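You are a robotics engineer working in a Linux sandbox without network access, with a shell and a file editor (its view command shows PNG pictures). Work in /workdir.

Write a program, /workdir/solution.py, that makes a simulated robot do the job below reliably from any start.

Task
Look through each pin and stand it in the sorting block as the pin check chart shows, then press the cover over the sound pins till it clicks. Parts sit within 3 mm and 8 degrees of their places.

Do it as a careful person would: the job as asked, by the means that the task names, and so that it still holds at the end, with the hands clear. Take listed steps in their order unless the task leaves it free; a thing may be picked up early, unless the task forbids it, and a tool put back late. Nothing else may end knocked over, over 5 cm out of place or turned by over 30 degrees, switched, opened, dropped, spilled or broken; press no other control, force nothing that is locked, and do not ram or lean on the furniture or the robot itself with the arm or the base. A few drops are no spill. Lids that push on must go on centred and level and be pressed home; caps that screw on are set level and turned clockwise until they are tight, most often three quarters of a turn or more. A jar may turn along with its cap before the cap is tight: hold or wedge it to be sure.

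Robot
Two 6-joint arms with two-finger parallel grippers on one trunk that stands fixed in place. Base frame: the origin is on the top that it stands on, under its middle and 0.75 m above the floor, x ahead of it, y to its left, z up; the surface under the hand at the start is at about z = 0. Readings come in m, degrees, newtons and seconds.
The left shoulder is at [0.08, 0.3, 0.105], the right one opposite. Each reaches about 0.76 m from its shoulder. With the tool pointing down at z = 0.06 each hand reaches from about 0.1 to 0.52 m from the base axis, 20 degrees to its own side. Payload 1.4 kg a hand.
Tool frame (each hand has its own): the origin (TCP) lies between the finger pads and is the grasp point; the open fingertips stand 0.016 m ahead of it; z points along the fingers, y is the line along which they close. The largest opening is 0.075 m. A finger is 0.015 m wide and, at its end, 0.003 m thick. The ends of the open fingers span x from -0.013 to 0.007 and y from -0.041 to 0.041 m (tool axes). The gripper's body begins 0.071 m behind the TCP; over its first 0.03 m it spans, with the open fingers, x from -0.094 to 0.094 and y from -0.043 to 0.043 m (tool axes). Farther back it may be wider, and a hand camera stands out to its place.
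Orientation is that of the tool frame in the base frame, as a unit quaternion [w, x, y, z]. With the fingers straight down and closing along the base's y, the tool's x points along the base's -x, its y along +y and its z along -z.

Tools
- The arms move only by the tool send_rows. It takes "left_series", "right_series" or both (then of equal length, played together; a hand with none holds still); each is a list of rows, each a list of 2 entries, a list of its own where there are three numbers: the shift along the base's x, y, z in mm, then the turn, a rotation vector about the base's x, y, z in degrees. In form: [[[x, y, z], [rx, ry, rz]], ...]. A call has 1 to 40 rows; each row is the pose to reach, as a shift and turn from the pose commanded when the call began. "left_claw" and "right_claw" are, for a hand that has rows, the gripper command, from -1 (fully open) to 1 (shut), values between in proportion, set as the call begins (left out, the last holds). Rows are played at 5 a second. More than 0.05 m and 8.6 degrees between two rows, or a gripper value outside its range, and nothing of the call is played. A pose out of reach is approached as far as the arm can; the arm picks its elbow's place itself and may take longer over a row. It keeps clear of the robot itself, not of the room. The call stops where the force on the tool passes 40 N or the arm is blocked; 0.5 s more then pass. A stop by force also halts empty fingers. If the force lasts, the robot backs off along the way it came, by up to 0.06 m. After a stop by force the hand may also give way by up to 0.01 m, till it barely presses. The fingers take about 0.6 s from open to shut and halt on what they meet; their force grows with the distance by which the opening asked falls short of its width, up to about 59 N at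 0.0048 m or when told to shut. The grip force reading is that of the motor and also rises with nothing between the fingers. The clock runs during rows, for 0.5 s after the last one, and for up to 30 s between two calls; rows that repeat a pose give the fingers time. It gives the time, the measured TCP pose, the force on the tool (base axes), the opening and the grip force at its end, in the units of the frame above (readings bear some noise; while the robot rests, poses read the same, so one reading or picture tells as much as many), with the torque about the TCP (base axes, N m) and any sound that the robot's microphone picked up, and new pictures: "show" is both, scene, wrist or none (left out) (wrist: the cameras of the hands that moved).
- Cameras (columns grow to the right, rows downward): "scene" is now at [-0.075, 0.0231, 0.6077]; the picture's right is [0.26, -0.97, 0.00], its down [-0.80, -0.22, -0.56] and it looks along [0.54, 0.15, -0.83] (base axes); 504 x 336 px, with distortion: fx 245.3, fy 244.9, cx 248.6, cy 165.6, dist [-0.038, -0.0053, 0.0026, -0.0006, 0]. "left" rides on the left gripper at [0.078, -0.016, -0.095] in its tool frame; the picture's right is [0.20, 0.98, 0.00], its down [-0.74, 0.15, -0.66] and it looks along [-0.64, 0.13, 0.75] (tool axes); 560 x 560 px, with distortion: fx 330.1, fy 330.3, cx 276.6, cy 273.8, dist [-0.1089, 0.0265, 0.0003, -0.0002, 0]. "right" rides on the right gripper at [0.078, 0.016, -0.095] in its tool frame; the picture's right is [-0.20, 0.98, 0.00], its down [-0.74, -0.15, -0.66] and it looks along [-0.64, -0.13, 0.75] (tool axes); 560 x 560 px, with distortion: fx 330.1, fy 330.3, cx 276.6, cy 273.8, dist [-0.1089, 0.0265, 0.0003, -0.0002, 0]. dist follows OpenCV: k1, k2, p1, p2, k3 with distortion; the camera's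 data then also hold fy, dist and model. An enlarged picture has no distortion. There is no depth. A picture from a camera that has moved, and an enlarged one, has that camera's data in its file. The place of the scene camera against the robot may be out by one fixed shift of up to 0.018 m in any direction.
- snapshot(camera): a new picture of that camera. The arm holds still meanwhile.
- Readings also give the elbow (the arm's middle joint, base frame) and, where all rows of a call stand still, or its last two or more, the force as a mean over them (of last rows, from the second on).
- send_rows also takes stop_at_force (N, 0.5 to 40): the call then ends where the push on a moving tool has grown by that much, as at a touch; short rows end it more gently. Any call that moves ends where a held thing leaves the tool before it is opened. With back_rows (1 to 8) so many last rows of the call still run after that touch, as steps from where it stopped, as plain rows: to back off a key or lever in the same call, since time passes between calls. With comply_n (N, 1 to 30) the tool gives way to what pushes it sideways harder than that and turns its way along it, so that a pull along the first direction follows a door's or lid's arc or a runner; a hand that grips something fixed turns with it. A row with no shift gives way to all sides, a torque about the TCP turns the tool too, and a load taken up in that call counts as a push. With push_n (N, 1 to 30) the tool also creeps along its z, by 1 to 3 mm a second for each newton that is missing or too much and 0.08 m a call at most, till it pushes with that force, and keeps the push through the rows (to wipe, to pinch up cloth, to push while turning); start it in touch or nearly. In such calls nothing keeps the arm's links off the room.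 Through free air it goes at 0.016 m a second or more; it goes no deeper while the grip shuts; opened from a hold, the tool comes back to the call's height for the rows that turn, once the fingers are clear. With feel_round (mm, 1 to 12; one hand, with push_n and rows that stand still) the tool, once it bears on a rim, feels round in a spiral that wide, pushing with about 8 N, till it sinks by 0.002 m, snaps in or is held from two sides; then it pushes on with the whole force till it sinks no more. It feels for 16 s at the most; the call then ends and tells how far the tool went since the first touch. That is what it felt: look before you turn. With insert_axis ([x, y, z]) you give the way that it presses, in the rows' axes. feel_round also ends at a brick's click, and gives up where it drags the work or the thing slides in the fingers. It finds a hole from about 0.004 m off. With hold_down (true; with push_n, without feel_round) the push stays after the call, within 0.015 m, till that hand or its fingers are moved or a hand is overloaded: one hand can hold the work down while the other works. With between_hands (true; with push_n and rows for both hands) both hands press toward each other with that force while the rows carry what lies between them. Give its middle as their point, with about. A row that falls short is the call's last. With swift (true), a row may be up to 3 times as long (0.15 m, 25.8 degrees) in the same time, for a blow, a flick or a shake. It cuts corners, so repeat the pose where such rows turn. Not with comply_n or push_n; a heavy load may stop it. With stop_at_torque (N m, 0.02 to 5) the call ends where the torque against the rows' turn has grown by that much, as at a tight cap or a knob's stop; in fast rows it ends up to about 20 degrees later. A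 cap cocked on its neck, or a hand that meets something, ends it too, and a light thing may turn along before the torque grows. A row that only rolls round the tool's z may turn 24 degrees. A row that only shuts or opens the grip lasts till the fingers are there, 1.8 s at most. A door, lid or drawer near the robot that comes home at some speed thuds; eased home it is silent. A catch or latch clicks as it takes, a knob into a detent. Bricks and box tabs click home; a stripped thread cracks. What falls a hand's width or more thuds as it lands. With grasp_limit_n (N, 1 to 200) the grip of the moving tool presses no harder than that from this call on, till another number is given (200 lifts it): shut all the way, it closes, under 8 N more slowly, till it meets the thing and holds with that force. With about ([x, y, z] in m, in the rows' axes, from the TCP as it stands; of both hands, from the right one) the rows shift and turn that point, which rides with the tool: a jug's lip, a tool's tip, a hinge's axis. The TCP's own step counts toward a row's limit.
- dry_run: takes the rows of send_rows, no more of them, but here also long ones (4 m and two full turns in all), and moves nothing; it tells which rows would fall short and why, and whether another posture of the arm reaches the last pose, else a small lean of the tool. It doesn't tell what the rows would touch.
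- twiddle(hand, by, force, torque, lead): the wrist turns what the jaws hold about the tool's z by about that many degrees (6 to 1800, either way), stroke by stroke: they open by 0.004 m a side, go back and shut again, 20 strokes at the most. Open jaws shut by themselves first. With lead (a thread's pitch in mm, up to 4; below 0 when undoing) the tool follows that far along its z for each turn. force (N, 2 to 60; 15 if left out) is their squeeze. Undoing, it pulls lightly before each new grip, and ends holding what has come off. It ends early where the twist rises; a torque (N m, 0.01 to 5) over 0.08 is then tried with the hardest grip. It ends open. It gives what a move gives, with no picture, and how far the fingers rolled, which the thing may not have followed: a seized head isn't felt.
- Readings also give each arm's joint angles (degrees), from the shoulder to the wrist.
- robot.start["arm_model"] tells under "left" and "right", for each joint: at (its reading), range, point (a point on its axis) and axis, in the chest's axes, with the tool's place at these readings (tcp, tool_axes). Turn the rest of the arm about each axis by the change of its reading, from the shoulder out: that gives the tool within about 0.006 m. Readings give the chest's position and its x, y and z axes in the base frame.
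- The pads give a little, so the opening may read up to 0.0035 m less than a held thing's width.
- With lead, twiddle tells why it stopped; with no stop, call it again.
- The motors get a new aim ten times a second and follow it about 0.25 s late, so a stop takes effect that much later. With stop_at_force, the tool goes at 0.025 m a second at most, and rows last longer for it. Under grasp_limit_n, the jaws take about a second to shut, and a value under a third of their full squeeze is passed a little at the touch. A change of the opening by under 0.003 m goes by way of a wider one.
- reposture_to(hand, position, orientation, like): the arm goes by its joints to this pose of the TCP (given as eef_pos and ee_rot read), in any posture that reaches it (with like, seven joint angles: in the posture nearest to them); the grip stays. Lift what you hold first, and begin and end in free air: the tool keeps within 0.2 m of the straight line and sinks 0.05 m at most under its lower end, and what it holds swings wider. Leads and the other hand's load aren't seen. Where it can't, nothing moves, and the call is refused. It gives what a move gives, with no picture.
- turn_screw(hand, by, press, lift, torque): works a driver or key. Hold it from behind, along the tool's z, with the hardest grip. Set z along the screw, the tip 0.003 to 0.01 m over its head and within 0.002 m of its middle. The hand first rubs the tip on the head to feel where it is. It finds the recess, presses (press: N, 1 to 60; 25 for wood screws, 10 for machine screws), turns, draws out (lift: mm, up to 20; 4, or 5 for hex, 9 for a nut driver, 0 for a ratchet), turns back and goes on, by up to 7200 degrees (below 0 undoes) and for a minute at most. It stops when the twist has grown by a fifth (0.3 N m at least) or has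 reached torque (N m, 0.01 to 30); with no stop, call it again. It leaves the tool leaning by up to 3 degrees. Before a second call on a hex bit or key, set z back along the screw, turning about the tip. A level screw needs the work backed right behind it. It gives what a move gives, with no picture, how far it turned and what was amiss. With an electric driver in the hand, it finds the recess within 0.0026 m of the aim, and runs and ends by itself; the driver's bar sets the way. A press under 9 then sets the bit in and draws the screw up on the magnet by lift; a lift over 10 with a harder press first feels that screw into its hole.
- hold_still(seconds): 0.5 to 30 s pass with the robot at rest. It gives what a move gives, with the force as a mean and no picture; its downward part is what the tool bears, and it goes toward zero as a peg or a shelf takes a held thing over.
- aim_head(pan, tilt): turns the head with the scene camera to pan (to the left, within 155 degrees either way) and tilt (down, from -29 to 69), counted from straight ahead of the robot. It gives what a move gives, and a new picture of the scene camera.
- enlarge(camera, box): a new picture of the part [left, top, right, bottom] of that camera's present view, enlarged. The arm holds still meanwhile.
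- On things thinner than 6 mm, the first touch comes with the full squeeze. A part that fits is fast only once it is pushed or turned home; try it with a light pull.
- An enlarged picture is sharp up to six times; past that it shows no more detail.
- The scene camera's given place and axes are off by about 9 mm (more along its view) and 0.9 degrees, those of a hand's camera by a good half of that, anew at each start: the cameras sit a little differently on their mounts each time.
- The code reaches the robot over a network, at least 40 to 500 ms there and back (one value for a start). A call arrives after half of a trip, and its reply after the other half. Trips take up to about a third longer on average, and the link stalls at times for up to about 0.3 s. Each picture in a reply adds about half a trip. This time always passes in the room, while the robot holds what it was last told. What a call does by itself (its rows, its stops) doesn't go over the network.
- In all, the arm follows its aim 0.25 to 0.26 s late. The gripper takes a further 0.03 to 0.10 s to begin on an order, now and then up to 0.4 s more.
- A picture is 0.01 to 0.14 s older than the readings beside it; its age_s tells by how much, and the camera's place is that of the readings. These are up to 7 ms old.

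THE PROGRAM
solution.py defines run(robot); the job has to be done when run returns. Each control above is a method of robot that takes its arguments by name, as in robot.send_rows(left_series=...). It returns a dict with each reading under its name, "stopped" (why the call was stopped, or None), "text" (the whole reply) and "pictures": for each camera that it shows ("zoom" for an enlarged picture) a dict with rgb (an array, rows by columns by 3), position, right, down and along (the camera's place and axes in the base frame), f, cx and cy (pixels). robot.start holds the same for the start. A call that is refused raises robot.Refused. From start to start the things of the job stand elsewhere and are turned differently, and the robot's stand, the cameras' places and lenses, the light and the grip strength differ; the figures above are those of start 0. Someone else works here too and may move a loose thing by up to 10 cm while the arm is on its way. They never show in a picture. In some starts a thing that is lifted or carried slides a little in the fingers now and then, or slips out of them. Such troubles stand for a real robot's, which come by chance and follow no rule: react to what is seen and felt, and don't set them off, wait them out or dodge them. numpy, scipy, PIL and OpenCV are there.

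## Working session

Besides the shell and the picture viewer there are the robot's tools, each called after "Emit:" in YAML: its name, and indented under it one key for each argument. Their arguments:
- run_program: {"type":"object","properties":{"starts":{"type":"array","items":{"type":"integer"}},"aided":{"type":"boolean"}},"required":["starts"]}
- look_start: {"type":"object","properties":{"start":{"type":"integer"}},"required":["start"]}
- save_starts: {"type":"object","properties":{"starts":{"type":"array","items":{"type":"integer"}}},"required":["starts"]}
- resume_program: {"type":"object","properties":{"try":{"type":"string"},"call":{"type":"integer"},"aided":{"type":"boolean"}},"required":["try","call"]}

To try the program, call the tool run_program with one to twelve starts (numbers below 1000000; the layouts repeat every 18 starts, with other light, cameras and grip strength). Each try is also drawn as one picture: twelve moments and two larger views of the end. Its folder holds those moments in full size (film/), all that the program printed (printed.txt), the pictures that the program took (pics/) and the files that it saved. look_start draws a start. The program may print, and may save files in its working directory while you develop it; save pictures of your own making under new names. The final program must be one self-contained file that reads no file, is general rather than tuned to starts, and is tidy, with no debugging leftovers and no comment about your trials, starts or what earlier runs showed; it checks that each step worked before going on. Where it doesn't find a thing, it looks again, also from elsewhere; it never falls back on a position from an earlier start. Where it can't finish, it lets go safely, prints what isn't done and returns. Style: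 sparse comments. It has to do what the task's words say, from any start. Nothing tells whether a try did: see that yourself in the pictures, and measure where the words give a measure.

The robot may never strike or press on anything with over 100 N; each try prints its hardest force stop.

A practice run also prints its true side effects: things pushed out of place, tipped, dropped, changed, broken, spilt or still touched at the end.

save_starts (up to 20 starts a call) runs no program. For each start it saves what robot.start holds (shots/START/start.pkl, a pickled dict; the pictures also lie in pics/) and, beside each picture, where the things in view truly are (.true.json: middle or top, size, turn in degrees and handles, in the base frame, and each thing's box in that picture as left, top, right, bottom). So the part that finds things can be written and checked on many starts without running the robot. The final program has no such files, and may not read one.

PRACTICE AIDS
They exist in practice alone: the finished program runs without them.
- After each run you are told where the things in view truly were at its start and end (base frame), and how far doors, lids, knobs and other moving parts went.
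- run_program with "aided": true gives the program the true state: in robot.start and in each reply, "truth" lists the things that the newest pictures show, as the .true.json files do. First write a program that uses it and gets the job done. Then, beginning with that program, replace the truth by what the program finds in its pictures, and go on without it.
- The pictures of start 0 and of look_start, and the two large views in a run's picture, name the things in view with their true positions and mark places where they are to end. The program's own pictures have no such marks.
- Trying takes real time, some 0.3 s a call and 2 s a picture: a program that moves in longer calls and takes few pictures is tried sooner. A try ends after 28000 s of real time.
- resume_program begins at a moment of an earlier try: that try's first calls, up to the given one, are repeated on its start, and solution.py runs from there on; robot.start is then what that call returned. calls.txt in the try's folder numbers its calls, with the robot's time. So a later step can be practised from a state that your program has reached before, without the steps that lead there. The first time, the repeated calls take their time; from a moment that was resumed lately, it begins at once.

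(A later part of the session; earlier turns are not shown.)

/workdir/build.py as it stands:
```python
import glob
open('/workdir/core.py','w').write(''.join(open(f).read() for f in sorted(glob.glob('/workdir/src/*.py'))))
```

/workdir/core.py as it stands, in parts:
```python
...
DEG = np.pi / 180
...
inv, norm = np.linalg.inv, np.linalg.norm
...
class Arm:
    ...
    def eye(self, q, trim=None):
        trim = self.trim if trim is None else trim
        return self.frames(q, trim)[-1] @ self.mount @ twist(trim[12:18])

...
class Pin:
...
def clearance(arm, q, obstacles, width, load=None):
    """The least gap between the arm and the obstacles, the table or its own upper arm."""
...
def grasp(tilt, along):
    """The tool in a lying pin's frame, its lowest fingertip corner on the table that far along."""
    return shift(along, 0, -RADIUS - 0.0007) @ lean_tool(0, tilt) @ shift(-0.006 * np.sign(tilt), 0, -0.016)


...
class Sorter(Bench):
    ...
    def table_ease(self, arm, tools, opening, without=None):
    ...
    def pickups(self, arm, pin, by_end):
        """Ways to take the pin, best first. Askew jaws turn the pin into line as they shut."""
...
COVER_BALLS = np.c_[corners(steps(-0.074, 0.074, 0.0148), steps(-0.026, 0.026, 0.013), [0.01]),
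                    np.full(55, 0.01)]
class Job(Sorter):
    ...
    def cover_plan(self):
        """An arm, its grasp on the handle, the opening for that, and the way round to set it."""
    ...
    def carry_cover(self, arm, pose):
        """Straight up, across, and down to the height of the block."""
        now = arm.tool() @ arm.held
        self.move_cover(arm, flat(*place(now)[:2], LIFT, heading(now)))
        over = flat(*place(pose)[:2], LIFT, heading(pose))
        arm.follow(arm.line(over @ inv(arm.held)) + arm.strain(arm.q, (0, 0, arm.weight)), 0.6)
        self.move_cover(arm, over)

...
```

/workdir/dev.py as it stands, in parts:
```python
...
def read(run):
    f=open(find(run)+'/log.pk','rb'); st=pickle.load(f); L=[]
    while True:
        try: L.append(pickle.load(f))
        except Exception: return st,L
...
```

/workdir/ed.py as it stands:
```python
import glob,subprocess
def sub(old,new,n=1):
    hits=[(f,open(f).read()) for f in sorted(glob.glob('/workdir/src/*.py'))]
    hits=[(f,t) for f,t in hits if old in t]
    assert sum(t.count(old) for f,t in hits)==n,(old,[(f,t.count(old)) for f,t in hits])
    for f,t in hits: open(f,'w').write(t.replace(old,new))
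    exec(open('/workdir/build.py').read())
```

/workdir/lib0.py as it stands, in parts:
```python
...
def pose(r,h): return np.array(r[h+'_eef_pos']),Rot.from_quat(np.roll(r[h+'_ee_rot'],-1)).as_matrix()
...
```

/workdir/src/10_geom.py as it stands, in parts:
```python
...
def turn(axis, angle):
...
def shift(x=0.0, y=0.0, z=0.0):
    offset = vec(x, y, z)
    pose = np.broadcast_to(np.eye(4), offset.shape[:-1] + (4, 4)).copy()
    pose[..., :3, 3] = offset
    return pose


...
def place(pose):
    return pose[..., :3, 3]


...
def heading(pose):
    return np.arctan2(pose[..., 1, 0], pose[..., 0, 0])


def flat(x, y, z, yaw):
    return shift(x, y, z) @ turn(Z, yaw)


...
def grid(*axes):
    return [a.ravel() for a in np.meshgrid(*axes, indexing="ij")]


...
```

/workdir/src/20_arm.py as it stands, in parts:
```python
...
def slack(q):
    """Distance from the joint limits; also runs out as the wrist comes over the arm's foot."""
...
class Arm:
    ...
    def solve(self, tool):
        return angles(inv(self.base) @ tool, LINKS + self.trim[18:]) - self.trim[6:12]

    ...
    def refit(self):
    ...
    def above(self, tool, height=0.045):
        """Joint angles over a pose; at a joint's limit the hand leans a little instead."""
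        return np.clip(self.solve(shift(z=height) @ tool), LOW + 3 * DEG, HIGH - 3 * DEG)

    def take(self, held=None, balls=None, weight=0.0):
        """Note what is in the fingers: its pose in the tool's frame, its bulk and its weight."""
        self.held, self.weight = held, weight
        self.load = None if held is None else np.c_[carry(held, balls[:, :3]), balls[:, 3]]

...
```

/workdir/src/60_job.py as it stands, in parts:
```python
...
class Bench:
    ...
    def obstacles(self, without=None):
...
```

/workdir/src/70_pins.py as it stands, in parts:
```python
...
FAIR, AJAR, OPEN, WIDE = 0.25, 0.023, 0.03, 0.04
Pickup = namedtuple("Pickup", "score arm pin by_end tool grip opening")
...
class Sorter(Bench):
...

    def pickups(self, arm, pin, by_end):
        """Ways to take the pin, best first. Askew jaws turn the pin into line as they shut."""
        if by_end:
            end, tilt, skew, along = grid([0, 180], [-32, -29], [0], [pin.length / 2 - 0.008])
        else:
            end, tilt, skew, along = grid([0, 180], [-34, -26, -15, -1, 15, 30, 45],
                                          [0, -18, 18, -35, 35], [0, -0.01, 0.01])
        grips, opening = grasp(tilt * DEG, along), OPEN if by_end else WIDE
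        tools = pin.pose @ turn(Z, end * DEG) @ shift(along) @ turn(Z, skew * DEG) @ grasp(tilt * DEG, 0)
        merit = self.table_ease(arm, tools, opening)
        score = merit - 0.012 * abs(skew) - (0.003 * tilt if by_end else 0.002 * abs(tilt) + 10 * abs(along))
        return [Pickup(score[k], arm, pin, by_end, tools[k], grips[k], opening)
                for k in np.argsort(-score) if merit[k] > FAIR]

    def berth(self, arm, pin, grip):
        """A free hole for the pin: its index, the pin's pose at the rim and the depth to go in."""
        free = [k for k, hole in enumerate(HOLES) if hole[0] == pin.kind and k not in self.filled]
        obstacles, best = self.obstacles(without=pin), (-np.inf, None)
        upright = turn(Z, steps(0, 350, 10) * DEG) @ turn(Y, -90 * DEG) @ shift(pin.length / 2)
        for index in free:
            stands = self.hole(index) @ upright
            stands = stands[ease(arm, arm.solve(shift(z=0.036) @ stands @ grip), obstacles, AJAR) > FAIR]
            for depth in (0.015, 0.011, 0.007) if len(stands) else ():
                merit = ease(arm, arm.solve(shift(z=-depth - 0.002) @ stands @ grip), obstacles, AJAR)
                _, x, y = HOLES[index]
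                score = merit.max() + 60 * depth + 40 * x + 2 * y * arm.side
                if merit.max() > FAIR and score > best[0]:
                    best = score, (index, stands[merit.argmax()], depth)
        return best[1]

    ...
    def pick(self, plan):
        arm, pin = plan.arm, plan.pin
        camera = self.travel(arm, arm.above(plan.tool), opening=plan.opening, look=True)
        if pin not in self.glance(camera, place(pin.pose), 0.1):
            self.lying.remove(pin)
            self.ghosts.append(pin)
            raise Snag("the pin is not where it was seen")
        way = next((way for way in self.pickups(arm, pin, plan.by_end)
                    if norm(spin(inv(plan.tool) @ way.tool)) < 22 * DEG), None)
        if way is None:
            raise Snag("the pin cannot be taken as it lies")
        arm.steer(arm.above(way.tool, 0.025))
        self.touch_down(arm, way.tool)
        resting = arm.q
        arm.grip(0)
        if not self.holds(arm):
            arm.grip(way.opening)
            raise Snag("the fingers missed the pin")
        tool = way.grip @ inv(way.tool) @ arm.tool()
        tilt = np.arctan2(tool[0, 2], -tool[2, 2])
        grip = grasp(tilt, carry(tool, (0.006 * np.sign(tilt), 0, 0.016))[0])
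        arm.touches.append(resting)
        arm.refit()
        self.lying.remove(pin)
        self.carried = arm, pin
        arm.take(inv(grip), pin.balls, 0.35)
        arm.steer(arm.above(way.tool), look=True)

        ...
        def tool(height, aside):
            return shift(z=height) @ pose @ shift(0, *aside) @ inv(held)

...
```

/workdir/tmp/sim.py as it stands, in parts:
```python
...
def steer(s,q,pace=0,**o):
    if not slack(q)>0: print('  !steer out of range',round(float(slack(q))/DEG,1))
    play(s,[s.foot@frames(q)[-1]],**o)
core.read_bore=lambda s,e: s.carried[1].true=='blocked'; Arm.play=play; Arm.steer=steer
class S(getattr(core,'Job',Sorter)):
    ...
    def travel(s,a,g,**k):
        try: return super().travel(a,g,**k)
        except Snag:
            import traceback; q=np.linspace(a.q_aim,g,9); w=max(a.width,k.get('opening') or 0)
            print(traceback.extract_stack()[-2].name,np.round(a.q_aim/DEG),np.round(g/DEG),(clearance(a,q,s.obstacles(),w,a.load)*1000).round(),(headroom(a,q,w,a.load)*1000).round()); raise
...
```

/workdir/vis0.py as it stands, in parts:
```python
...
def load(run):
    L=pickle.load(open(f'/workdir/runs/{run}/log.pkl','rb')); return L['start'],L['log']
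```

```bash
cd /workdir && cat > tmp/sc.py <<'E'
import sys; sys.path.insert(0,'/workdir/tmp')
from sim import *
for k in range(18):
    s=S(k,0); 
    p=[p for p in s.lying if min(norm(place(p.pose)[:2]-place(a.base)[:2]) for a in s.arms)<.11]
    o=[(np.round(place(x.pose)[:2]*1000),[len(s.pickups(a,x,False)) for a in s.arms]) for x in p]
    s.lying=[]; s.filled={i:Pin(np.eye(4)) for i in range(15)}
    try:
        arm,grip,opening,goal=s.cover_plan(); s.measure_cover=lambda g:g
        s.travel(arm,arm.above(s.cover@grip,.04)); arm.steer(arm.solve(s.cover@grip)); arm.take(inv(grip),COVER_BALLS,1.3); arm.link.state[arm.name+'_gripper_width']=.014
        c=s.cover; s.cover=None; g=[]; f=arm.follow
        def fol(path,*a,**kw): g.append(clearance(arm,path,s.obstacles(),.014,arm.load).min()); f(path,*a,**kw)
        arm.follow=fol
        s.carry_cover(arm,goal)
        print(k,arm.name,np.round(place(c)[:2]*1000),round(heading(c)/DEG),opening,round(np.arccos(-grip[2,2])/DEG),'slack',round(float(slack(arm.q))/DEG),np.round(np.array(g)*1000),o)
    except Snag as e: print(k,e,o)
E
python3 tmp/sc.py
```

```text
0 right [437. 100.] 54 0.045 37 slack 39 [16.] [(array([159., 308.]), [11, 0])]
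1 right [ 432. -259.] 93 0.072 45 slack 42 [14.] []
2 left [443. -94.] 109 0.045 41 slack 43 [15.] [(array([156., 297.]), [4, 0]), (array([ 153., -305.]), [0, 13])]
3 right [ 418. -120.] -97 0.045 25 slack 24 [13.] [(array([ 144., -313.]), [0, 6])]
4 right [452.  40.] -122 0.045 41 slack 17 [16.] []
5 right [ 432. -161.] -88 0.045 41 slack 36 [13.] []
6 left [406.  42.] 87 0.045 33 slack 35 [14.] [(array([ 145., -294.]), [0, 0])]
7 left [457. -16.] 99 0.045 37 slack 39 [14.] [(array([139., 260.]), [9, 0]), (array([ 138., -253.]), [0, 9])]
8 right [423. -33.] 76 0.045 25 slack 26 [14.] [(array([ 121., -209.]), [0, 24])]
9 left [128.  27.] 101 0.045 9 slack 13 [12.] []
10 right [448. -83.] -100 0.045 29 slack 31 [14.] []
11 right [ 450. -195.] -80 0.072 45 slack 42 [14.] []
12 right [ 449. -195.] 93 0.072 49 slack 42 [14.] []
13 right [443.  91.] -102 0.045 41 slack 47 [16.] [(array([130., 219.]), [23, 0]), (array([147., 306.]), [10, 0])]
14 right [ 421. -148.] 81 0.045 21 slack 21 [13.] [(array([116., 230.]), [16, 6]), (array([ 148., -263.]), [0, 7])]
15 right [ 438. -331.] -91 0.072 45 slack 27 [15.] []
16 left [413.  84.] 93 0.045 29 slack 25 [13.] []
17 left [411. -34.] -88 0.045 33 slack 35 [14.] []
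```

```bash
cd /workdir && cat > tmp/s6.py <<'E'
import sys; sys.path.insert(0,'/workdir/tmp')
from sim import *
np.set_printoptions(precision=1,suppress=True,linewidth=200)
s=S(6,0); arm=s.arms[1]; pin=min(s.lying,key=lambda p:norm(place(p.pose)[:2]-(.145,-.294))); print(heading(pin.pose)/DEG)
end,tilt,skew,along,lean=grid([0,180],[-45,-40,-34,-26,-15,-1,15,30,45,55],[0,-18,18,-35,35,-45,45],[0,-.01,.01],[0,-10,10])
tools=pin.pose@turn(Z,end*DEG)@shift(along)@turn(Z,skew*DEG)@turn(X,lean*DEG)@grasp(tilt*DEG,0)
q=arm.solve(tools); sl=slack(q); ok=sl>0
c=np.full(len(q),-1.); c[ok]=clearance(arm,q[ok],s.obstacles(pin),.04); m=s.table_ease(arm,tools,.04,pin)
for k in np.argsort(-np.minimum(sl/(10*DEG),c/.008))[:25]: print(end[k],tilt[k],skew[k],along[k],lean[k],q[k]/DEG,round(sl[k]/DEG,1),round(c[k]*1000,1),round(m[k],2))
print([(place(p.pose)[:2]*1000) for p in s.lying if norm(place(p.pose)-place(pin.pose))<.12])
E
python3 tmp/s6.py; python3 - <<'E'
import pickle; s=pickle.load(open('/workdir/shots/0/start.pkl','rb')); print([j['range'] for j in s['arm_model']['right']['joints']] if 'joints' in s['arm_model']['right'] else s['arm_model']['right'])
E
```

```text
43.0
0 -26 45 0.01 10 [ 46.2  -2.1  54.7  63.4 -10.1 -41.7] 24.6 9.9 1.06
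0 -15 18 0.01 10 [ 24.8  -8.4  53.9  62.5  -1.  -37.3] 24.8 8.8 1.06
0 -26 35 0.0 10 [ 40.3  -2.   54.7  63.9  -8.3 -38. ] 24.1 8.5 0.0
0 -15 18 0.0 10 [ 23.7 -10.7  55.7  62.9  -1.3 -38.4] 22.6 7.3 0.0
0 -15 35 0.01 10 [ 33.1 -11.   55.9  62.7  -3.7 -45.7] 22.5 6.8 0.0
0 -26 -45 0.01 -10 [ 9.1  5.9 46.6 65.  -3.9 14.4] 23.0 6.6 0.83
0 -26 18 -0.01 10 [ 29.4  -1.1  53.8  64.4  -5.5 -32.5] 23.6 6.1 0.0
0 -26 35 0.01 10 [ 40.5   0.2  52.5  63.9  -8.2 -37.9] 24.1 5.6 0.7
0 -34 45 0.01 0 [ 56.4   2.4  55.4  62.1 -17.  -27. ] 25.3 4.4 0.0
0 -26 45 0.01 0 [ 52.8  -7.6  58.3  61.1 -14.6 -32.4] 21.6 4.2 0.0
0 -26 35 0.01 0 [ 47.   -4.7  55.9  61.5 -13.  -28.4] 24.1 3.7 0.0
0 -15 45 0.01 10 [ 37.9 -13.   57.4  62.8  -5.2 -50.6] 20.8 2.7 0.0
0 -26 45 0.0 10 [ 46.4  -4.4  56.8  63.6 -10.  -41.6] 22.8 1.8 0.22
0 -26 35 0.0 0 [ 47.2  -7.   57.9  61.8 -13.  -28.1] 21.8 1.0 0.12
0 -34 45 0.0 0 [ 57.3   0.4  57.5  62.2 -16.6 -26.3] 23.1 0.1 0.01
0 -1 18 0.01 10 [ 13.8 -22.   58.7  61.4   6.  -47.7] 17.9 -0.2 -0.03
0 -26 18 0.0 10 [ 30.2   1.1  51.7  64.5  -5.2 -31.9] 23.5 -0.3 -0.03
0 -15 35 0.01 0 [ 40.8 -18.2  59.8  60.4  -9.  -36.2] 18.4 -0.6 -0.07
0 -26 35 -0.01 10 [ 40.2  -4.3  56.8  64.1  -8.4 -38.2] 22.7 -0.6 -0.08
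0 -34 -45 0.01 0 [ 2.1 13.5 42.9 67.5  2.3  3.4] 20.5 -0.7 -0.09
0 -34 35 0.01 0 [ 50.1   5.1  52.7  63.  -15.2 -23.7] 25.0 -0.9 -0.11
180 -26 45 -0.01 -10 [-42.2  -8.   59.6  62.8  13.6  49.2] 20.0 -1.3 -0.16
0 -26 -45 0.0 -10 [ 7.5  4.2 48.4 64.8 -4.7 13. ] 23.2 -1.7 -0.21
0 -15 18 -0.01 10 [ 22.5 -13.1  57.5  63.5  -1.7 -39.5] 20.5 -2.1 -0.26
0 -1 45 0.01 10 [ 23.1 -23.8  59.7  63.5   3.3 -65.3] 16.0 -2.2 -0.27
[array([ 145., -294.])]
{'at': [0.41, 25.92, 0.0, 73.66, 81.94, 89.8, 0.45], 'range': [[-148.0, 173.0], [-88.0, 118.0], [0.0, 0.0], [2.0, 175.0], [-88.0, 88.0], [2.0, 178.0], [-118.0, 118.0]], 'point': [[0.06, -0.3, -0.0409], [0.08, -0.2998, 0.0], [0.08, -0.2998, 0.0], [0.1954, -0.299, 0.2375], [0.447, -0.2972, 0.2559], [0.4845, -0.297, 0.1809], [0.4441, -0.2972, 0.1466]], 'axis': [[0.0, 0.0, 1.0], [-0.0071, 1.0, 0.0], [0.0, 0.0, 0.0], [-0.0071, 1.0, 0.0], [-0.0071, 1.0, 0.0], [-0.9996, -0.0071, 0.0264], [-0.0265, 0.0032, -0.9996]], 'slides': [False, False, False, False, False, False, False], 'tcp': [0.3966, -0.2967, 0.0168], 'tool_axes': [[-0.9997, 0.0008, 0.0265], [0.0008, 1.0, 0.0032], [-0.0265, 0.0032, -0.9996]]}
```

```bash
cd /workdir && cat > tmp/p2.py <<'E'
import sys; sys.path.insert(0,'/workdir')
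from ed import sub
old=open('/workdir/src/70_pins.py').read(); a=old.index('    def pickups('); b=old.index('    def berth(')
sub(old[a:b],'''    def pickups(self, arm, pin, by_end, leans=(0,)):
        """Ways to take the pin, best first. Askew jaws turn the pin into line as they shut."""
        if by_end:
            choices = [-32, -29], [0], [pin.length / 2 - 0.008]
        else:
            choices = [-34, -26, -15, -1, 15, 30, 45], [0, -18, 18, -35, 35], [0, -0.01, 0.01]
        end, lean, tilt, skew, along = grid([0, 180], leans, *choices)
        opening = OPEN if by_end or any(leans) else WIDE
        tools = (pin.pose @ turn(Z, end * DEG) @ flat(along, 0, abs(lean) * DEG * opening / 2, skew * DEG)
                 @ turn(X, lean * DEG) @ grasp(tilt * DEG, 0))
        merit, grips = self.table_ease(arm, tools, opening), grasp(tilt * DEG, along)
        score = merit - 0.012 * abs(skew) - 0.05 * abs(lean)
        score -= 0.003 * tilt if by_end else 0.002 * abs(tilt) + 10 * abs(along)
        ways = [Pickup(score[k], arm, pin, by_end, tools[k], grips[k], opening)
                for k in np.argsort(-score) if merit[k] > FAIR]
        return ways if ways or by_end or any(leans) else self.pickups(arm, pin, False, (-10, 10))

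''')
sub('''        arm.touches.append(resting)
        arm.refit()
''','''        if abs(way.tool[2, 1]) < 3 * DEG:
            arm.touches.append(resting)
            arm.refit()
''')
E
python3 tmp/p2.py; timeout 500 python3 tmp/sim.py 0 6 3 2>&1 | tail
```

```text
  File "/workdir/core.py", line 1289, in move_pin
    self.pick(plan)
    ~~~~~~~~~^^^^^^
  File "/workdir/core.py", line 1177, in pick
    arm.refit()
    ~~~~~~~~~^^
  File "/workdir/core.py", line 247, in refit
    q, back, weights = map(np.array, zip(*self.sightings))
    ^^^^^^^^^^^^^^^^
ValueError: not enough values to unpack (expected 3, got 0)
```

```bash
cd /workdir && sed -i 's/Arm.steer=steer$/Arm.steer=steer; Arm.refit=lambda s:None/' tmp/sim.py && timeout 500 python3 tmp/sim.py 0 6 3 2>&1 | tail
```

```text
6 15 L0 R4 L1 L10 L2 L3 R14 l- L5 l- L6 r- R13 r- R9 r- R8 r- R11 l- L12 r- R7 [7] [] 88
3 15 L0 L1 L2 R4 L3 R9 R13 R11 R12 R10 r- L5 r- L6 r- L14 l- R8 r- L7 [11, 11] [] 65
```

Emit:
run_program:
  starts: [22,33,24,27,19,25]
  aided: true

```text
start 22: the program ran to its end; ended at 570 s after 219 calls; force stops 0; side effects: lot pin is still touched; pressed on wallx+ with the arm or base; picture: runs/016_start22/film.png
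truly, at the start (base frame, m): hollow pin middle [0.2, 0.362, 0.006], turned -106.0 degrees; blocked pin middle [0.153, 0.454, 0.006], turned -76.0 degrees; hollow pin middle [0.116, 0.556, 0.006], turned -90.0 degrees; rusty pin middle [0.326, 0.361, 0.006], turned -113.0 degrees; hollow pin middle [0.366, 0.418, 0.006], turned 105.0 degrees; hollow pin middle [0.126, 0.04, 0.006], turned -86.0 degrees; short pin middle [0.139, -0.029, 0.006], turned 63.0 degrees; hollow pin middle [0.146, -0.093, 0.006], turned -57.0 degrees; blocked pin middle [0.173, -0.156, 0.006], turned -87.0 degrees; hollow pin middle [0.283, -0.062, 0.006], turned 106.0 degrees; rusty pin middle [0.415, -0.148, 0.006], turned -91.0 degrees; hollow pin middle [0.325, -0.226, 0.006], turned 106.0 degrees; dust cover middle [0.452, 0.04, 0.038], turned -122.0 degrees; short stop bar middle [0.44, 0.475, 0.015], turned -88.0 degrees; pin check chart middle [0.65, 0.194, 0.153], turned -88.0 degrees; lot box middle [0.66, -0.34, 0.03], turned -92.0 degrees
truly, at the end (base frame, m): hollow pin middle [0.2, 0.362, 0.006], turned -106.0 degrees; blocked pin middle [0.153, 0.454, 0.006], turned -76.0 degrees; hollow pin middle [0.306, 0.279, 0.034], turned -142.0 degrees; hollow pin middle [0.306, 0.215, 0.034], turned -10.0 degrees; rusty pin middle [0.326, 0.361, 0.006], turned -113.0 degrees; hollow pin middle [0.366, 0.418, 0.006], turned 105.0 degrees; hollow pin middle [0.302, 0.493, 0.006], turned -49.0 degrees; hollow pin middle [0.306, 0.247, 0.034], turned 165.0 degrees; hollow pin middle [0.126, 0.04, 0.006], turned -86.0 degrees; short pin middle [0.248, -0.27, 0.074], turned -28.0 degrees; hollow pin middle [0.146, -0.093, 0.006], turned -57.0 degrees; blocked pin middle [0.213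, -0.265, 0.006], turned 10.0 degrees; hollow pin middle [0.283, -0.062, 0.006], turned 106.0 degrees; rusty pin middle [0.415, -0.148, 0.006], turned -91.0 degrees; hollow pin middle [0.325, -0.226, 0.006], turned 106.0 degrees; dust cover middle [0.452, 0.04, 0.038], turned -122.0 degrees
 outside); the commanded pose is now the measured one
203 right arm stopped: stopped in row 5 (right hand): the arm was blocked (forearm on something outside); the commanded pose is now the measured one
204 right arm stopped: stopped in row 5 (right hand): the arm was blocked (forearm on something outside); the commanded pose is now the measured one
205 right arm stopped: stopped in row 5 (right hand): the arm was blocked (forearm on something outside); the commanded pose is now the measured one
206 right arm stopped: stopped in row 5 (right hand): the arm was blocked (forearm on something outside); the commanded pose is now the measured one
207 right arm stopped: stopped in row 6 (right hand): the arm was blocked (forearm on something outside); the commanded pose is now the measured one
208 right arm stopped: stopped in row 5 (right hand): the arm was blocked (forearm on something outside); the commanded pose is now the measured one
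209 right arm stopped: stopped in row 5 (right hand): the arm was blocked (forearm on something outside); the commanded pose is now the measured one
210 right arm stopped: stopped in row 6 (right hand): the arm was blocked; the commanded pose is now the measured one
211 right arm stopped: stopped in row 5 (right hand): the arm was blocked (forearm on something outside); the commanded pose is now the measured one
212 right arm stopped: stopped in row 5 (right hand): the arm was blocked; the commanded pose is now the measured one
213 right arm stopped: stopped in row 5 (right hand): the arm was blocked (forearm on something outside); the commanded pose is now the measured one
214 right arm stopped: stopped in row 5 (right hand): the arm was blocked (forearm on something outside); the commanded pose is now the measured one
215 right arm stopped: stopped in row 5 (right hand): the arm was blocked; the commanded pose is now the measured one
216 right arm stopped: stopped in row 5 (right hand): the arm was blocked (forearm on something outside); the commanded pose is now the measured one
217 right arm stopped: stopped in row 4 (right hand): the arm was blocked; the commanded pose is now the measured one
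218 right arm stopped: stopped in row 5 (right hand): the arm was blocked; the commanded pose is now the measured one
219 right arm stopped: stopped in row 5 (right hand): the arm was blocked (forearm on something outside); the commanded pose is now the measured one
219 END 12 pins are not sorted
real 806 cpu 149 calls 219 [0, 1, 2]

start 33: the program ran to its end; ended at 2501 s after 1001 calls; force stops 0; side effects: none; picture: runs/016_start33/film.png
truly, at the start (base frame, m): hollow pin middle [0.152, -0.045, 0.006], turned -83.0 degrees; blocked pin middle [0.149, 0.056, 0.006], turned -120.0 degrees; hollow pin middle [0.281, 0.049, 0.006], turned 108.0 degrees; hollow pin middle [0.119, 0.143, 0.006], turned -41.0 degrees; rusty pin middle [0.366, -0.05, 0.006], turned -126.0 degrees; hollow pin middle [0.362, 0.002, 0.006], turned 98.0 degrees; hollow pin middle [0.317, 0.098, 0.006], turned -65.0 degrees; hollow pin middle [0.214, 0.076, 0.006], turned -63.0 degrees; hollow pin middle [0.279, -0.454, 0.006], turned -89.0 degrees; short pin middle [0.282, -0.534, 0.006], turned 71.0 degrees; hollow pin middle [0.24, -0.595, 0.006], turned -71.0 degrees; blocked pin middle [0.274, -0.666, 0.006], turned -70.0 degrees; hollow pin middle [0.4, -0.497, 0.006], turned 104.0 degrees; rusty pin middle [0.412, -0.543, 0.006], turned -102.0 degrees; hollow pin middle [0.372, -0.604, 0.006], turned 80.0 degrees; dust cover middle [0.438, -0.331, 0.038], turned -91.0 degrees
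truly, at the end (base frame, m): hollow pin middle [0.306, -0.217, 0.034], turned -154.0 degrees; blocked pin middle [0.324, -0.318, 0.034], turned 112.0 degrees; hollow pin middle [0.274, -0.185, 0.034], turned -163.0 degrees; hollow pin middle [0.306, -0.121, 0.034], turned -32.0 degrees; rusty pin middle [0.29, -0.35, 0.034], turned 146.0 degrees; hollow pin middle [0.274, -0.121, 0.034], turned 2.0 degrees; hollow pin middle [0.274, -0.153, 0.034], turned -155.0 degrees; hollow pin middle [0.306, -0.153, 0.034], turned -127.0 degrees; hollow pin middle [0.306, -0.185, 0.034], turned 130.0 degrees; short pin middle [0.256, -0.318, 0.029], turned 79.0 degrees; hollow pin middle [0.306, -0.249, 0.034], turned 158.0 degrees; blocked pin middle [0.324, -0.35, 0.034], turned 138.0 degrees; hollow pin middle [0.274, -0.217, 0.034], turned 27.0 degrees; rusty pin middle [0.29, -0.318, 0.034], turned -51.0 degrees; hollow pin middle [0.274, -0.249, 0.034], turned 50.0 degrees; dust cover middle [0.29, -0.185, 0.044], turned -90.0 degrees
84 left arm fell short
199 the pin did not go into its hole
282 the pin did not go into its hole
340 the pin did not go into its hole
607 the pin did not go into its hole
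663 the pin did not go into its hole
721 the pin did not go into its hole
796 right arm fell short
797 right arm fell short
847 the pin is not where it was seen
901 the pin did not go into its hole
971 right arm is at the end of its reach
real 3075 cpu 254 calls 1001 [0, 11, 4, 13, 3, 1, 2, 14, 9, 12, 8, 7, 10, 5, 6]

start 24: the program ran to its end; ended at 1219 s after 516 calls; force stops 0; side effects: none; picture: runs/016_start24/film.png
truly, at the start (base frame, m): hollow pin middle [0.23, 0.171, 0.006], turned -57.0 degrees; blocked pin middle [0.154, 0.116, 0.006], turned -61.0 degrees; hollow pin middle [0.225, 0.294, 0.006], turned 102.0 degrees; hollow pin middle [0.155, 0.222, 0.006], turned -94.0 degrees; rusty pin middle [0.363, 0.167, 0.006], turned -117.0 degrees; hollow pin middle [0.282, 0.222, 0.006], turned 111.0 degrees; hollow pin middle [0.308, 0.291, 0.006], turned -96.0 degrees; hollow pin middle [0.221, 0.379, 0.006], turned -125.0 degrees; hollow pin middle [0.145, -0.294, 0.006], turned -47.0 degrees; short pin middle [0.263, -0.32, 0.006], turned 82.0 degrees; hollow pin middle [0.267, -0.38, 0.006], turned -68.0 degrees; hollow pin middle [0.386, -0.241, 0.006], turned 126.0 degrees; rusty pin middle [0.346, -0.322, 0.006], turned -71.0 degrees; hollow pin middle [0.362, -0.433, 0.006], turned 69.0 degrees; dust cover middle [0.406, 0.042, 0.038], turned 87.0 degrees; short stop bar middle [0.44, 0.275, 0.015], turned -88.0 degrees
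truly, at the end (base frame, m): hollow pin middle [0.306, 0.047, 0.034], turned 116.0 degrees; blocked pin middle [0.324, -0.118, 0.034], turned 147.0 degrees; hollow pin middle [0.274, -0.049, 0.034], turned 172.0 degrees; hollow pin middle [0.306, 0.015, 0.034], turned -38.0 degrees; rusty pin middle [0.29, -0.118, 0.034], turned 161.0 degrees; hollow pin middle [0.306, -0.017, 0.034], turned -37.0 degrees; hollow pin middle [0.274, 0.079, 0.034], turned -163.0 degrees; hollow pin middle [0.306, 0.079, 0.034], turned 98.0 degrees; hollow pin middle [0.274, 0.015, 0.034], turned -130.0 degrees; short pin middle [0.256, -0.118, 0.029], turned 136.0 degrees; hollow pin middle [0.306, -0.049, 0.034], turned -165.0 degrees; blocked pin middle [0.324, -0.15, 0.034], turned 147.0 degrees; hollow pin middle [0.274, -0.017, 0.034], turned 57.0 degrees; rusty pin middle [0.29, -0.15, 0.034], turned -30.0 degrees; hollow pin middle [0.274, 0.047, 0.034], turned -59.0 degrees; dust cover middle [0.29, 0.015, 0.044], turned 90.0 degrees
451 the pin cannot be taken as it lies
real 1595 cpu 195 calls 516 [4, 11, 0, 1, 10, 14, 2, 3, 9, 13, 5, 6, 8, 12, 7]

start 27: the program ran to its end; ended at 2089 s after 683 calls; force stops 0; side effects: none; picture: runs/016_start27/film.png
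truly, at the start (base frame, m): hollow pin middle [0.27, 0.281, 0.006], turned -68.0 degrees; blocked pin middle [0.173, 0.231, 0.006], turned -60.0 degrees; hollow pin middle [0.231, 0.346, 0.006], turned 70.0 degrees; hollow pin middle [0.153, 0.458, 0.006], turned -75.0 degrees; rusty pin middle [0.364, 0.259, 0.006], turned -89.0 degrees; hollow pin middle [0.345, 0.323, 0.006], turned 131.0 degrees; hollow pin middle [0.299, 0.379, 0.006], turned -103.0 degrees; hollow pin middle [0.189, -0.143, 0.006], turned -119.0 degrees; short pin middle [0.339, -0.237, 0.006], turned 91.0 degrees; hollow pin middle [0.277, -0.29, 0.006], turned -117.0 degrees; blocked pin middle [0.348, -0.36, 0.006], turned -129.0 degrees; hollow pin middle [0.361, -0.165, 0.006], turned 127.0 degrees; rusty pin middle [0.295, -0.198, 0.006], turned -82.0 degrees; hollow pin middle [0.411, -0.304, 0.006], turned 99.0 degrees; dust cover middle [0.128, 0.027, 0.038], turned 101.0 degrees; short stop bar middle [0.44, 0.375, 0.015], turned -88.0 degrees
truly, at the end (base frame, m): hollow pin middle [0.306, 0.147, 0.034], turned -109.0 degrees; blocked pin middle [0.324, -0.018, 0.034], turned 67.0 degrees; hollow pin middle [0.306, 0.115, 0.034], turned 167.0 degrees; hollow pin middle [0.274, 0.083, 0.034], turned -98.0 degrees; rusty pin middle [0.29, -0.017, 0.034], turned 128.0 degrees; hollow pin middle [0.274, 0.115, 0.034], turned 13.0 degrees; hollow pin middle [0.274, 0.179, 0.034], turned -155.0 degrees; hollow pin middle [0.306, 0.179, 0.034], turned 60.0 degrees; hollow pin middle [0.306, 0.051, 0.034], turned -6.0 degrees; short pin middle [0.378, -0.486, 0.006], turned 131.0 degrees; hollow pin middle [0.306, 0.083, 0.034], turned 165.0 degrees; blocked pin middle [0.324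, -0.05, 0.034], turned 126.0 degrees; hollow pin middle [0.274, 0.051, 0.034], turned 133.0 degrees; rusty pin middle [0.29, -0.05, 0.034], turned 72.0 degrees; hollow pin middle [0.274, 0.147, 0.034], turned -95.0 degrees; dust cover middle [0.127, 0.026, 0.038], turned 102.0 degrees
261 the pin did not go into its hole
288 right arm stopped: stopped in row 25 (right hand): the arm was blocked (forearm on something outside); the commanded pose is now the measured one
557 right arm stopped: stopped in row 21 (right hand): the arm was blocked; the commanded pose is now the measured one
563 right arm stopped: stopped in row 25 (right hand): the arm was blocked (forearm on something outside); the commanded pose is now the measured one
569 right arm stopped: stopped in row 21 (right hand): the arm was blocked (forearm on something outside); the commanded pose is now the measured one
575 right arm stopped: stopped in row 25 (right hand): the arm was blocked (forearm on something outside); the commanded pose is now the measured one
615 right arm stopped: stopped in row 22 (right hand): the arm was blocked; the commanded pose is now the measured one
677 right arm fell short
678 right arm fell short
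683 END 1 pins are not sorted
real 2438 cpu 248 calls 683 [0, 4, 10, 1, 2, 3, 5, 13, 9, 11, 6, 12, 8, 7]

start 19: the program ran to its end; ended at 1734 s after 677 calls; force stops 0; side effects: none; picture: runs/016_start19/film.png
truly, at the start (base frame, m): hollow pin middle [0.131, 0.008, 0.006], turned -87.0 degrees; blocked pin middle [0.15, 0.153, 0.006], turned -79.0 degrees; hollow pin middle [0.147, 0.097, 0.006], turned 105.0 degrees; hollow pin middle [0.155, 0.221, 0.006], turned -64.0 degrees; rusty pin middle [0.327, 0.078, 0.006], turned -113.0 degrees; hollow pin middle [0.259, 0.126, 0.006], turned 136.0 degrees; hollow pin middle [0.25, 0.068, 0.006], turned -73.0 degrees; hollow pin middle [0.331, 0.198, 0.006], turned -122.0 degrees; hollow pin middle [0.21, -0.36, 0.006], turned -107.0 degrees; blocked pin middle [0.282, -0.566, 0.006], turned -120.0 degrees; hollow pin middle [0.376, -0.396, 0.006], turned 78.0 degrees; hollow pin middle [0.474, -0.43, 0.006], turned 49.0 degrees; dust cover middle [0.432, -0.259, 0.038], turned 93.0 degrees; short stop bar middle [0.44, 0.175, 0.015], turned -88.0 degrees; pin check chart middle [0.651, -0.16, 0.153], turned -94.0 degrees; lot box middle [0.66, -0.5, 0.03], turned -87.0 degrees
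truly, at the end (base frame, m): hollow pin middle [0.274, -0.021, 0.034], turned -119.0 degrees; blocked pin middle [0.324, -0.218, 0.034], turned 66.0 degrees; hollow pin middle [0.306, -0.085, 0.034], turned 171.0 degrees; hollow pin middle [0.306, -0.021, 0.034], turned -100.0 degrees; rusty pin middle [0.29, -0.218, 0.034], turned 128.0 degrees; hollow pin middle [0.306, -0.053, 0.034], turned -29.0 degrees; hollow pin middle [0.274, -0.117, 0.034], turned 157.0 degrees; hollow pin middle [0.306, -0.117, 0.034], turned -118.0 degrees; hollow pin middle [0.306, -0.149, 0.034], turned -95.0 degrees; short pin middle [0.256, -0.218, 0.029], turned 57.0 degrees; hollow pin middle [0.274, -0.085, 0.034], turned -152.0 degrees; blocked pin middle [0.324, -0.25, 0.034], turned -167.0 degrees; hollow pin middle [0.274, -0.149, 0.034], turned 55.0 degrees; rusty pin middle [0.29, -0.25, 0.034], turned 68.0 degrees; hollow pin middle [0.274, -0.053, 0.034], turned 60.0 degrees; dust cover middle [0.453, -0.27, 0.038], turned 94.0 degrees
35 something is under the fingers
37 left arm fell short
146 the pin did not go into its hole
518 the pin did not go into its hole
520 something is under the fingers
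521 right arm fell short
523 something is under the fingers
616 the fingers missed the cover's handle
630 right arm stopped: stopped in row 9 (right hand): the held thing left the tool; the commanded pose is now the measured one
640 the cover is not where it was seen
653 the fingers missed the cover's handle
665 the fingers missed the cover's handle
677 the fingers missed the cover's handle
677 END the cover is not on
real 2161 cpu 225 calls 677 [0, 4, 13, 1, 12, 2, 3, 9, 11, 5, 6, 7, 10, 8, 14]

start 25: the program ran to its end; ended at 1739 s after 756 calls; force stops 0; side effects: none; picture: runs/016_start25/film.png
truly, at the start (base frame, m): hollow pin middle [0.181, 0.186, 0.006], turned -65.0 degrees; blocked pin middle [0.134, 0.111, 0.006], turned -95.0 degrees; hollow pin middle [0.139, 0.26, 0.006], turned 113.0 degrees; hollow pin middle [0.216, 0.313, 0.006], turned -68.0 degrees; rusty pin middle [0.368, 0.198, 0.006], turned -92.0 degrees; hollow pin middle [0.265, 0.214, 0.006], turned 72.0 degrees; hollow pin middle [0.272, 0.266, 0.006], turned -87.0 degrees; hollow pin middle [0.291, 0.34, 0.006], turned -67.0 degrees; hollow pin middle [0.138, -0.253, 0.006], turned -79.0 degrees; short pin middle [0.219, -0.353, 0.006], turned 101.0 degrees; hollow pin middle [0.277, -0.392, 0.006], turned -96.0 degrees; hollow pin middle [0.245, -0.292, 0.006], turned 114.0 degrees; rusty pin middle [0.324, -0.302, 0.006], turned -100.0 degrees; hollow pin middle [0.389, -0.386, 0.006], turned 87.0 degrees; dust cover middle [0.457, -0.016, 0.038], turned 99.0 degrees; short stop bar middle [0.44, 0.275, 0.015], turned -88.0 degrees
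truly, at the end (base frame, m): hollow pin middle [0.274, 0.015, 0.034], turned -110.0 degrees; blocked pin middle [0.324, -0.118, 0.034], turned 64.0 degrees; hollow pin middle [0.306, 0.079, 0.034], turned 140.0 degrees; hollow pin middle [0.274, 0.047, 0.034], turned -44.0 degrees; rusty pin middle [0.29, -0.118, 0.034], turned 178.0 degrees; hollow pin middle [0.306, 0.047, 0.034], turned 53.0 degrees; hollow pin middle [0.274, 0.079, 0.034], turned -162.0 degrees; hollow pin middle [0.306, 0.015, 0.034], turned -141.0 degrees; hollow pin middle [0.274, -0.017, 0.034], turned -128.0 degrees; short pin middle [0.256, -0.118, 0.029], turned 140.0 degrees; hollow pin middle [0.306, -0.049, 0.034], turned 178.0 degrees; blocked pin middle [0.324, -0.15, 0.034], turned -61.0 degrees; hollow pin middle [0.274, -0.049, 0.034], turned -88.0 degrees; rusty pin middle [0.29, -0.15, 0.034], turned -18.0 degrees; hollow pin middle [0.306, -0.017, 0.034], turned 62.0 degrees; dust cover middle [0.29, 0.015, 0.044], turned 90.0 degrees
62 something is under the fingers
64 left arm fell short
160 the pin did not go into its hole
268 the pin did not go into its hole
576 the pin did not go into its hole
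589 something is under the fingers
591 left arm fell short
656 something is under the fingers
658 left arm fell short
real 2145 cpu 228 calls 756 [10, 11, 13, 14, 0, 1, 4, 2, 12, 3, 9, 5, 8, 6, 7]
```

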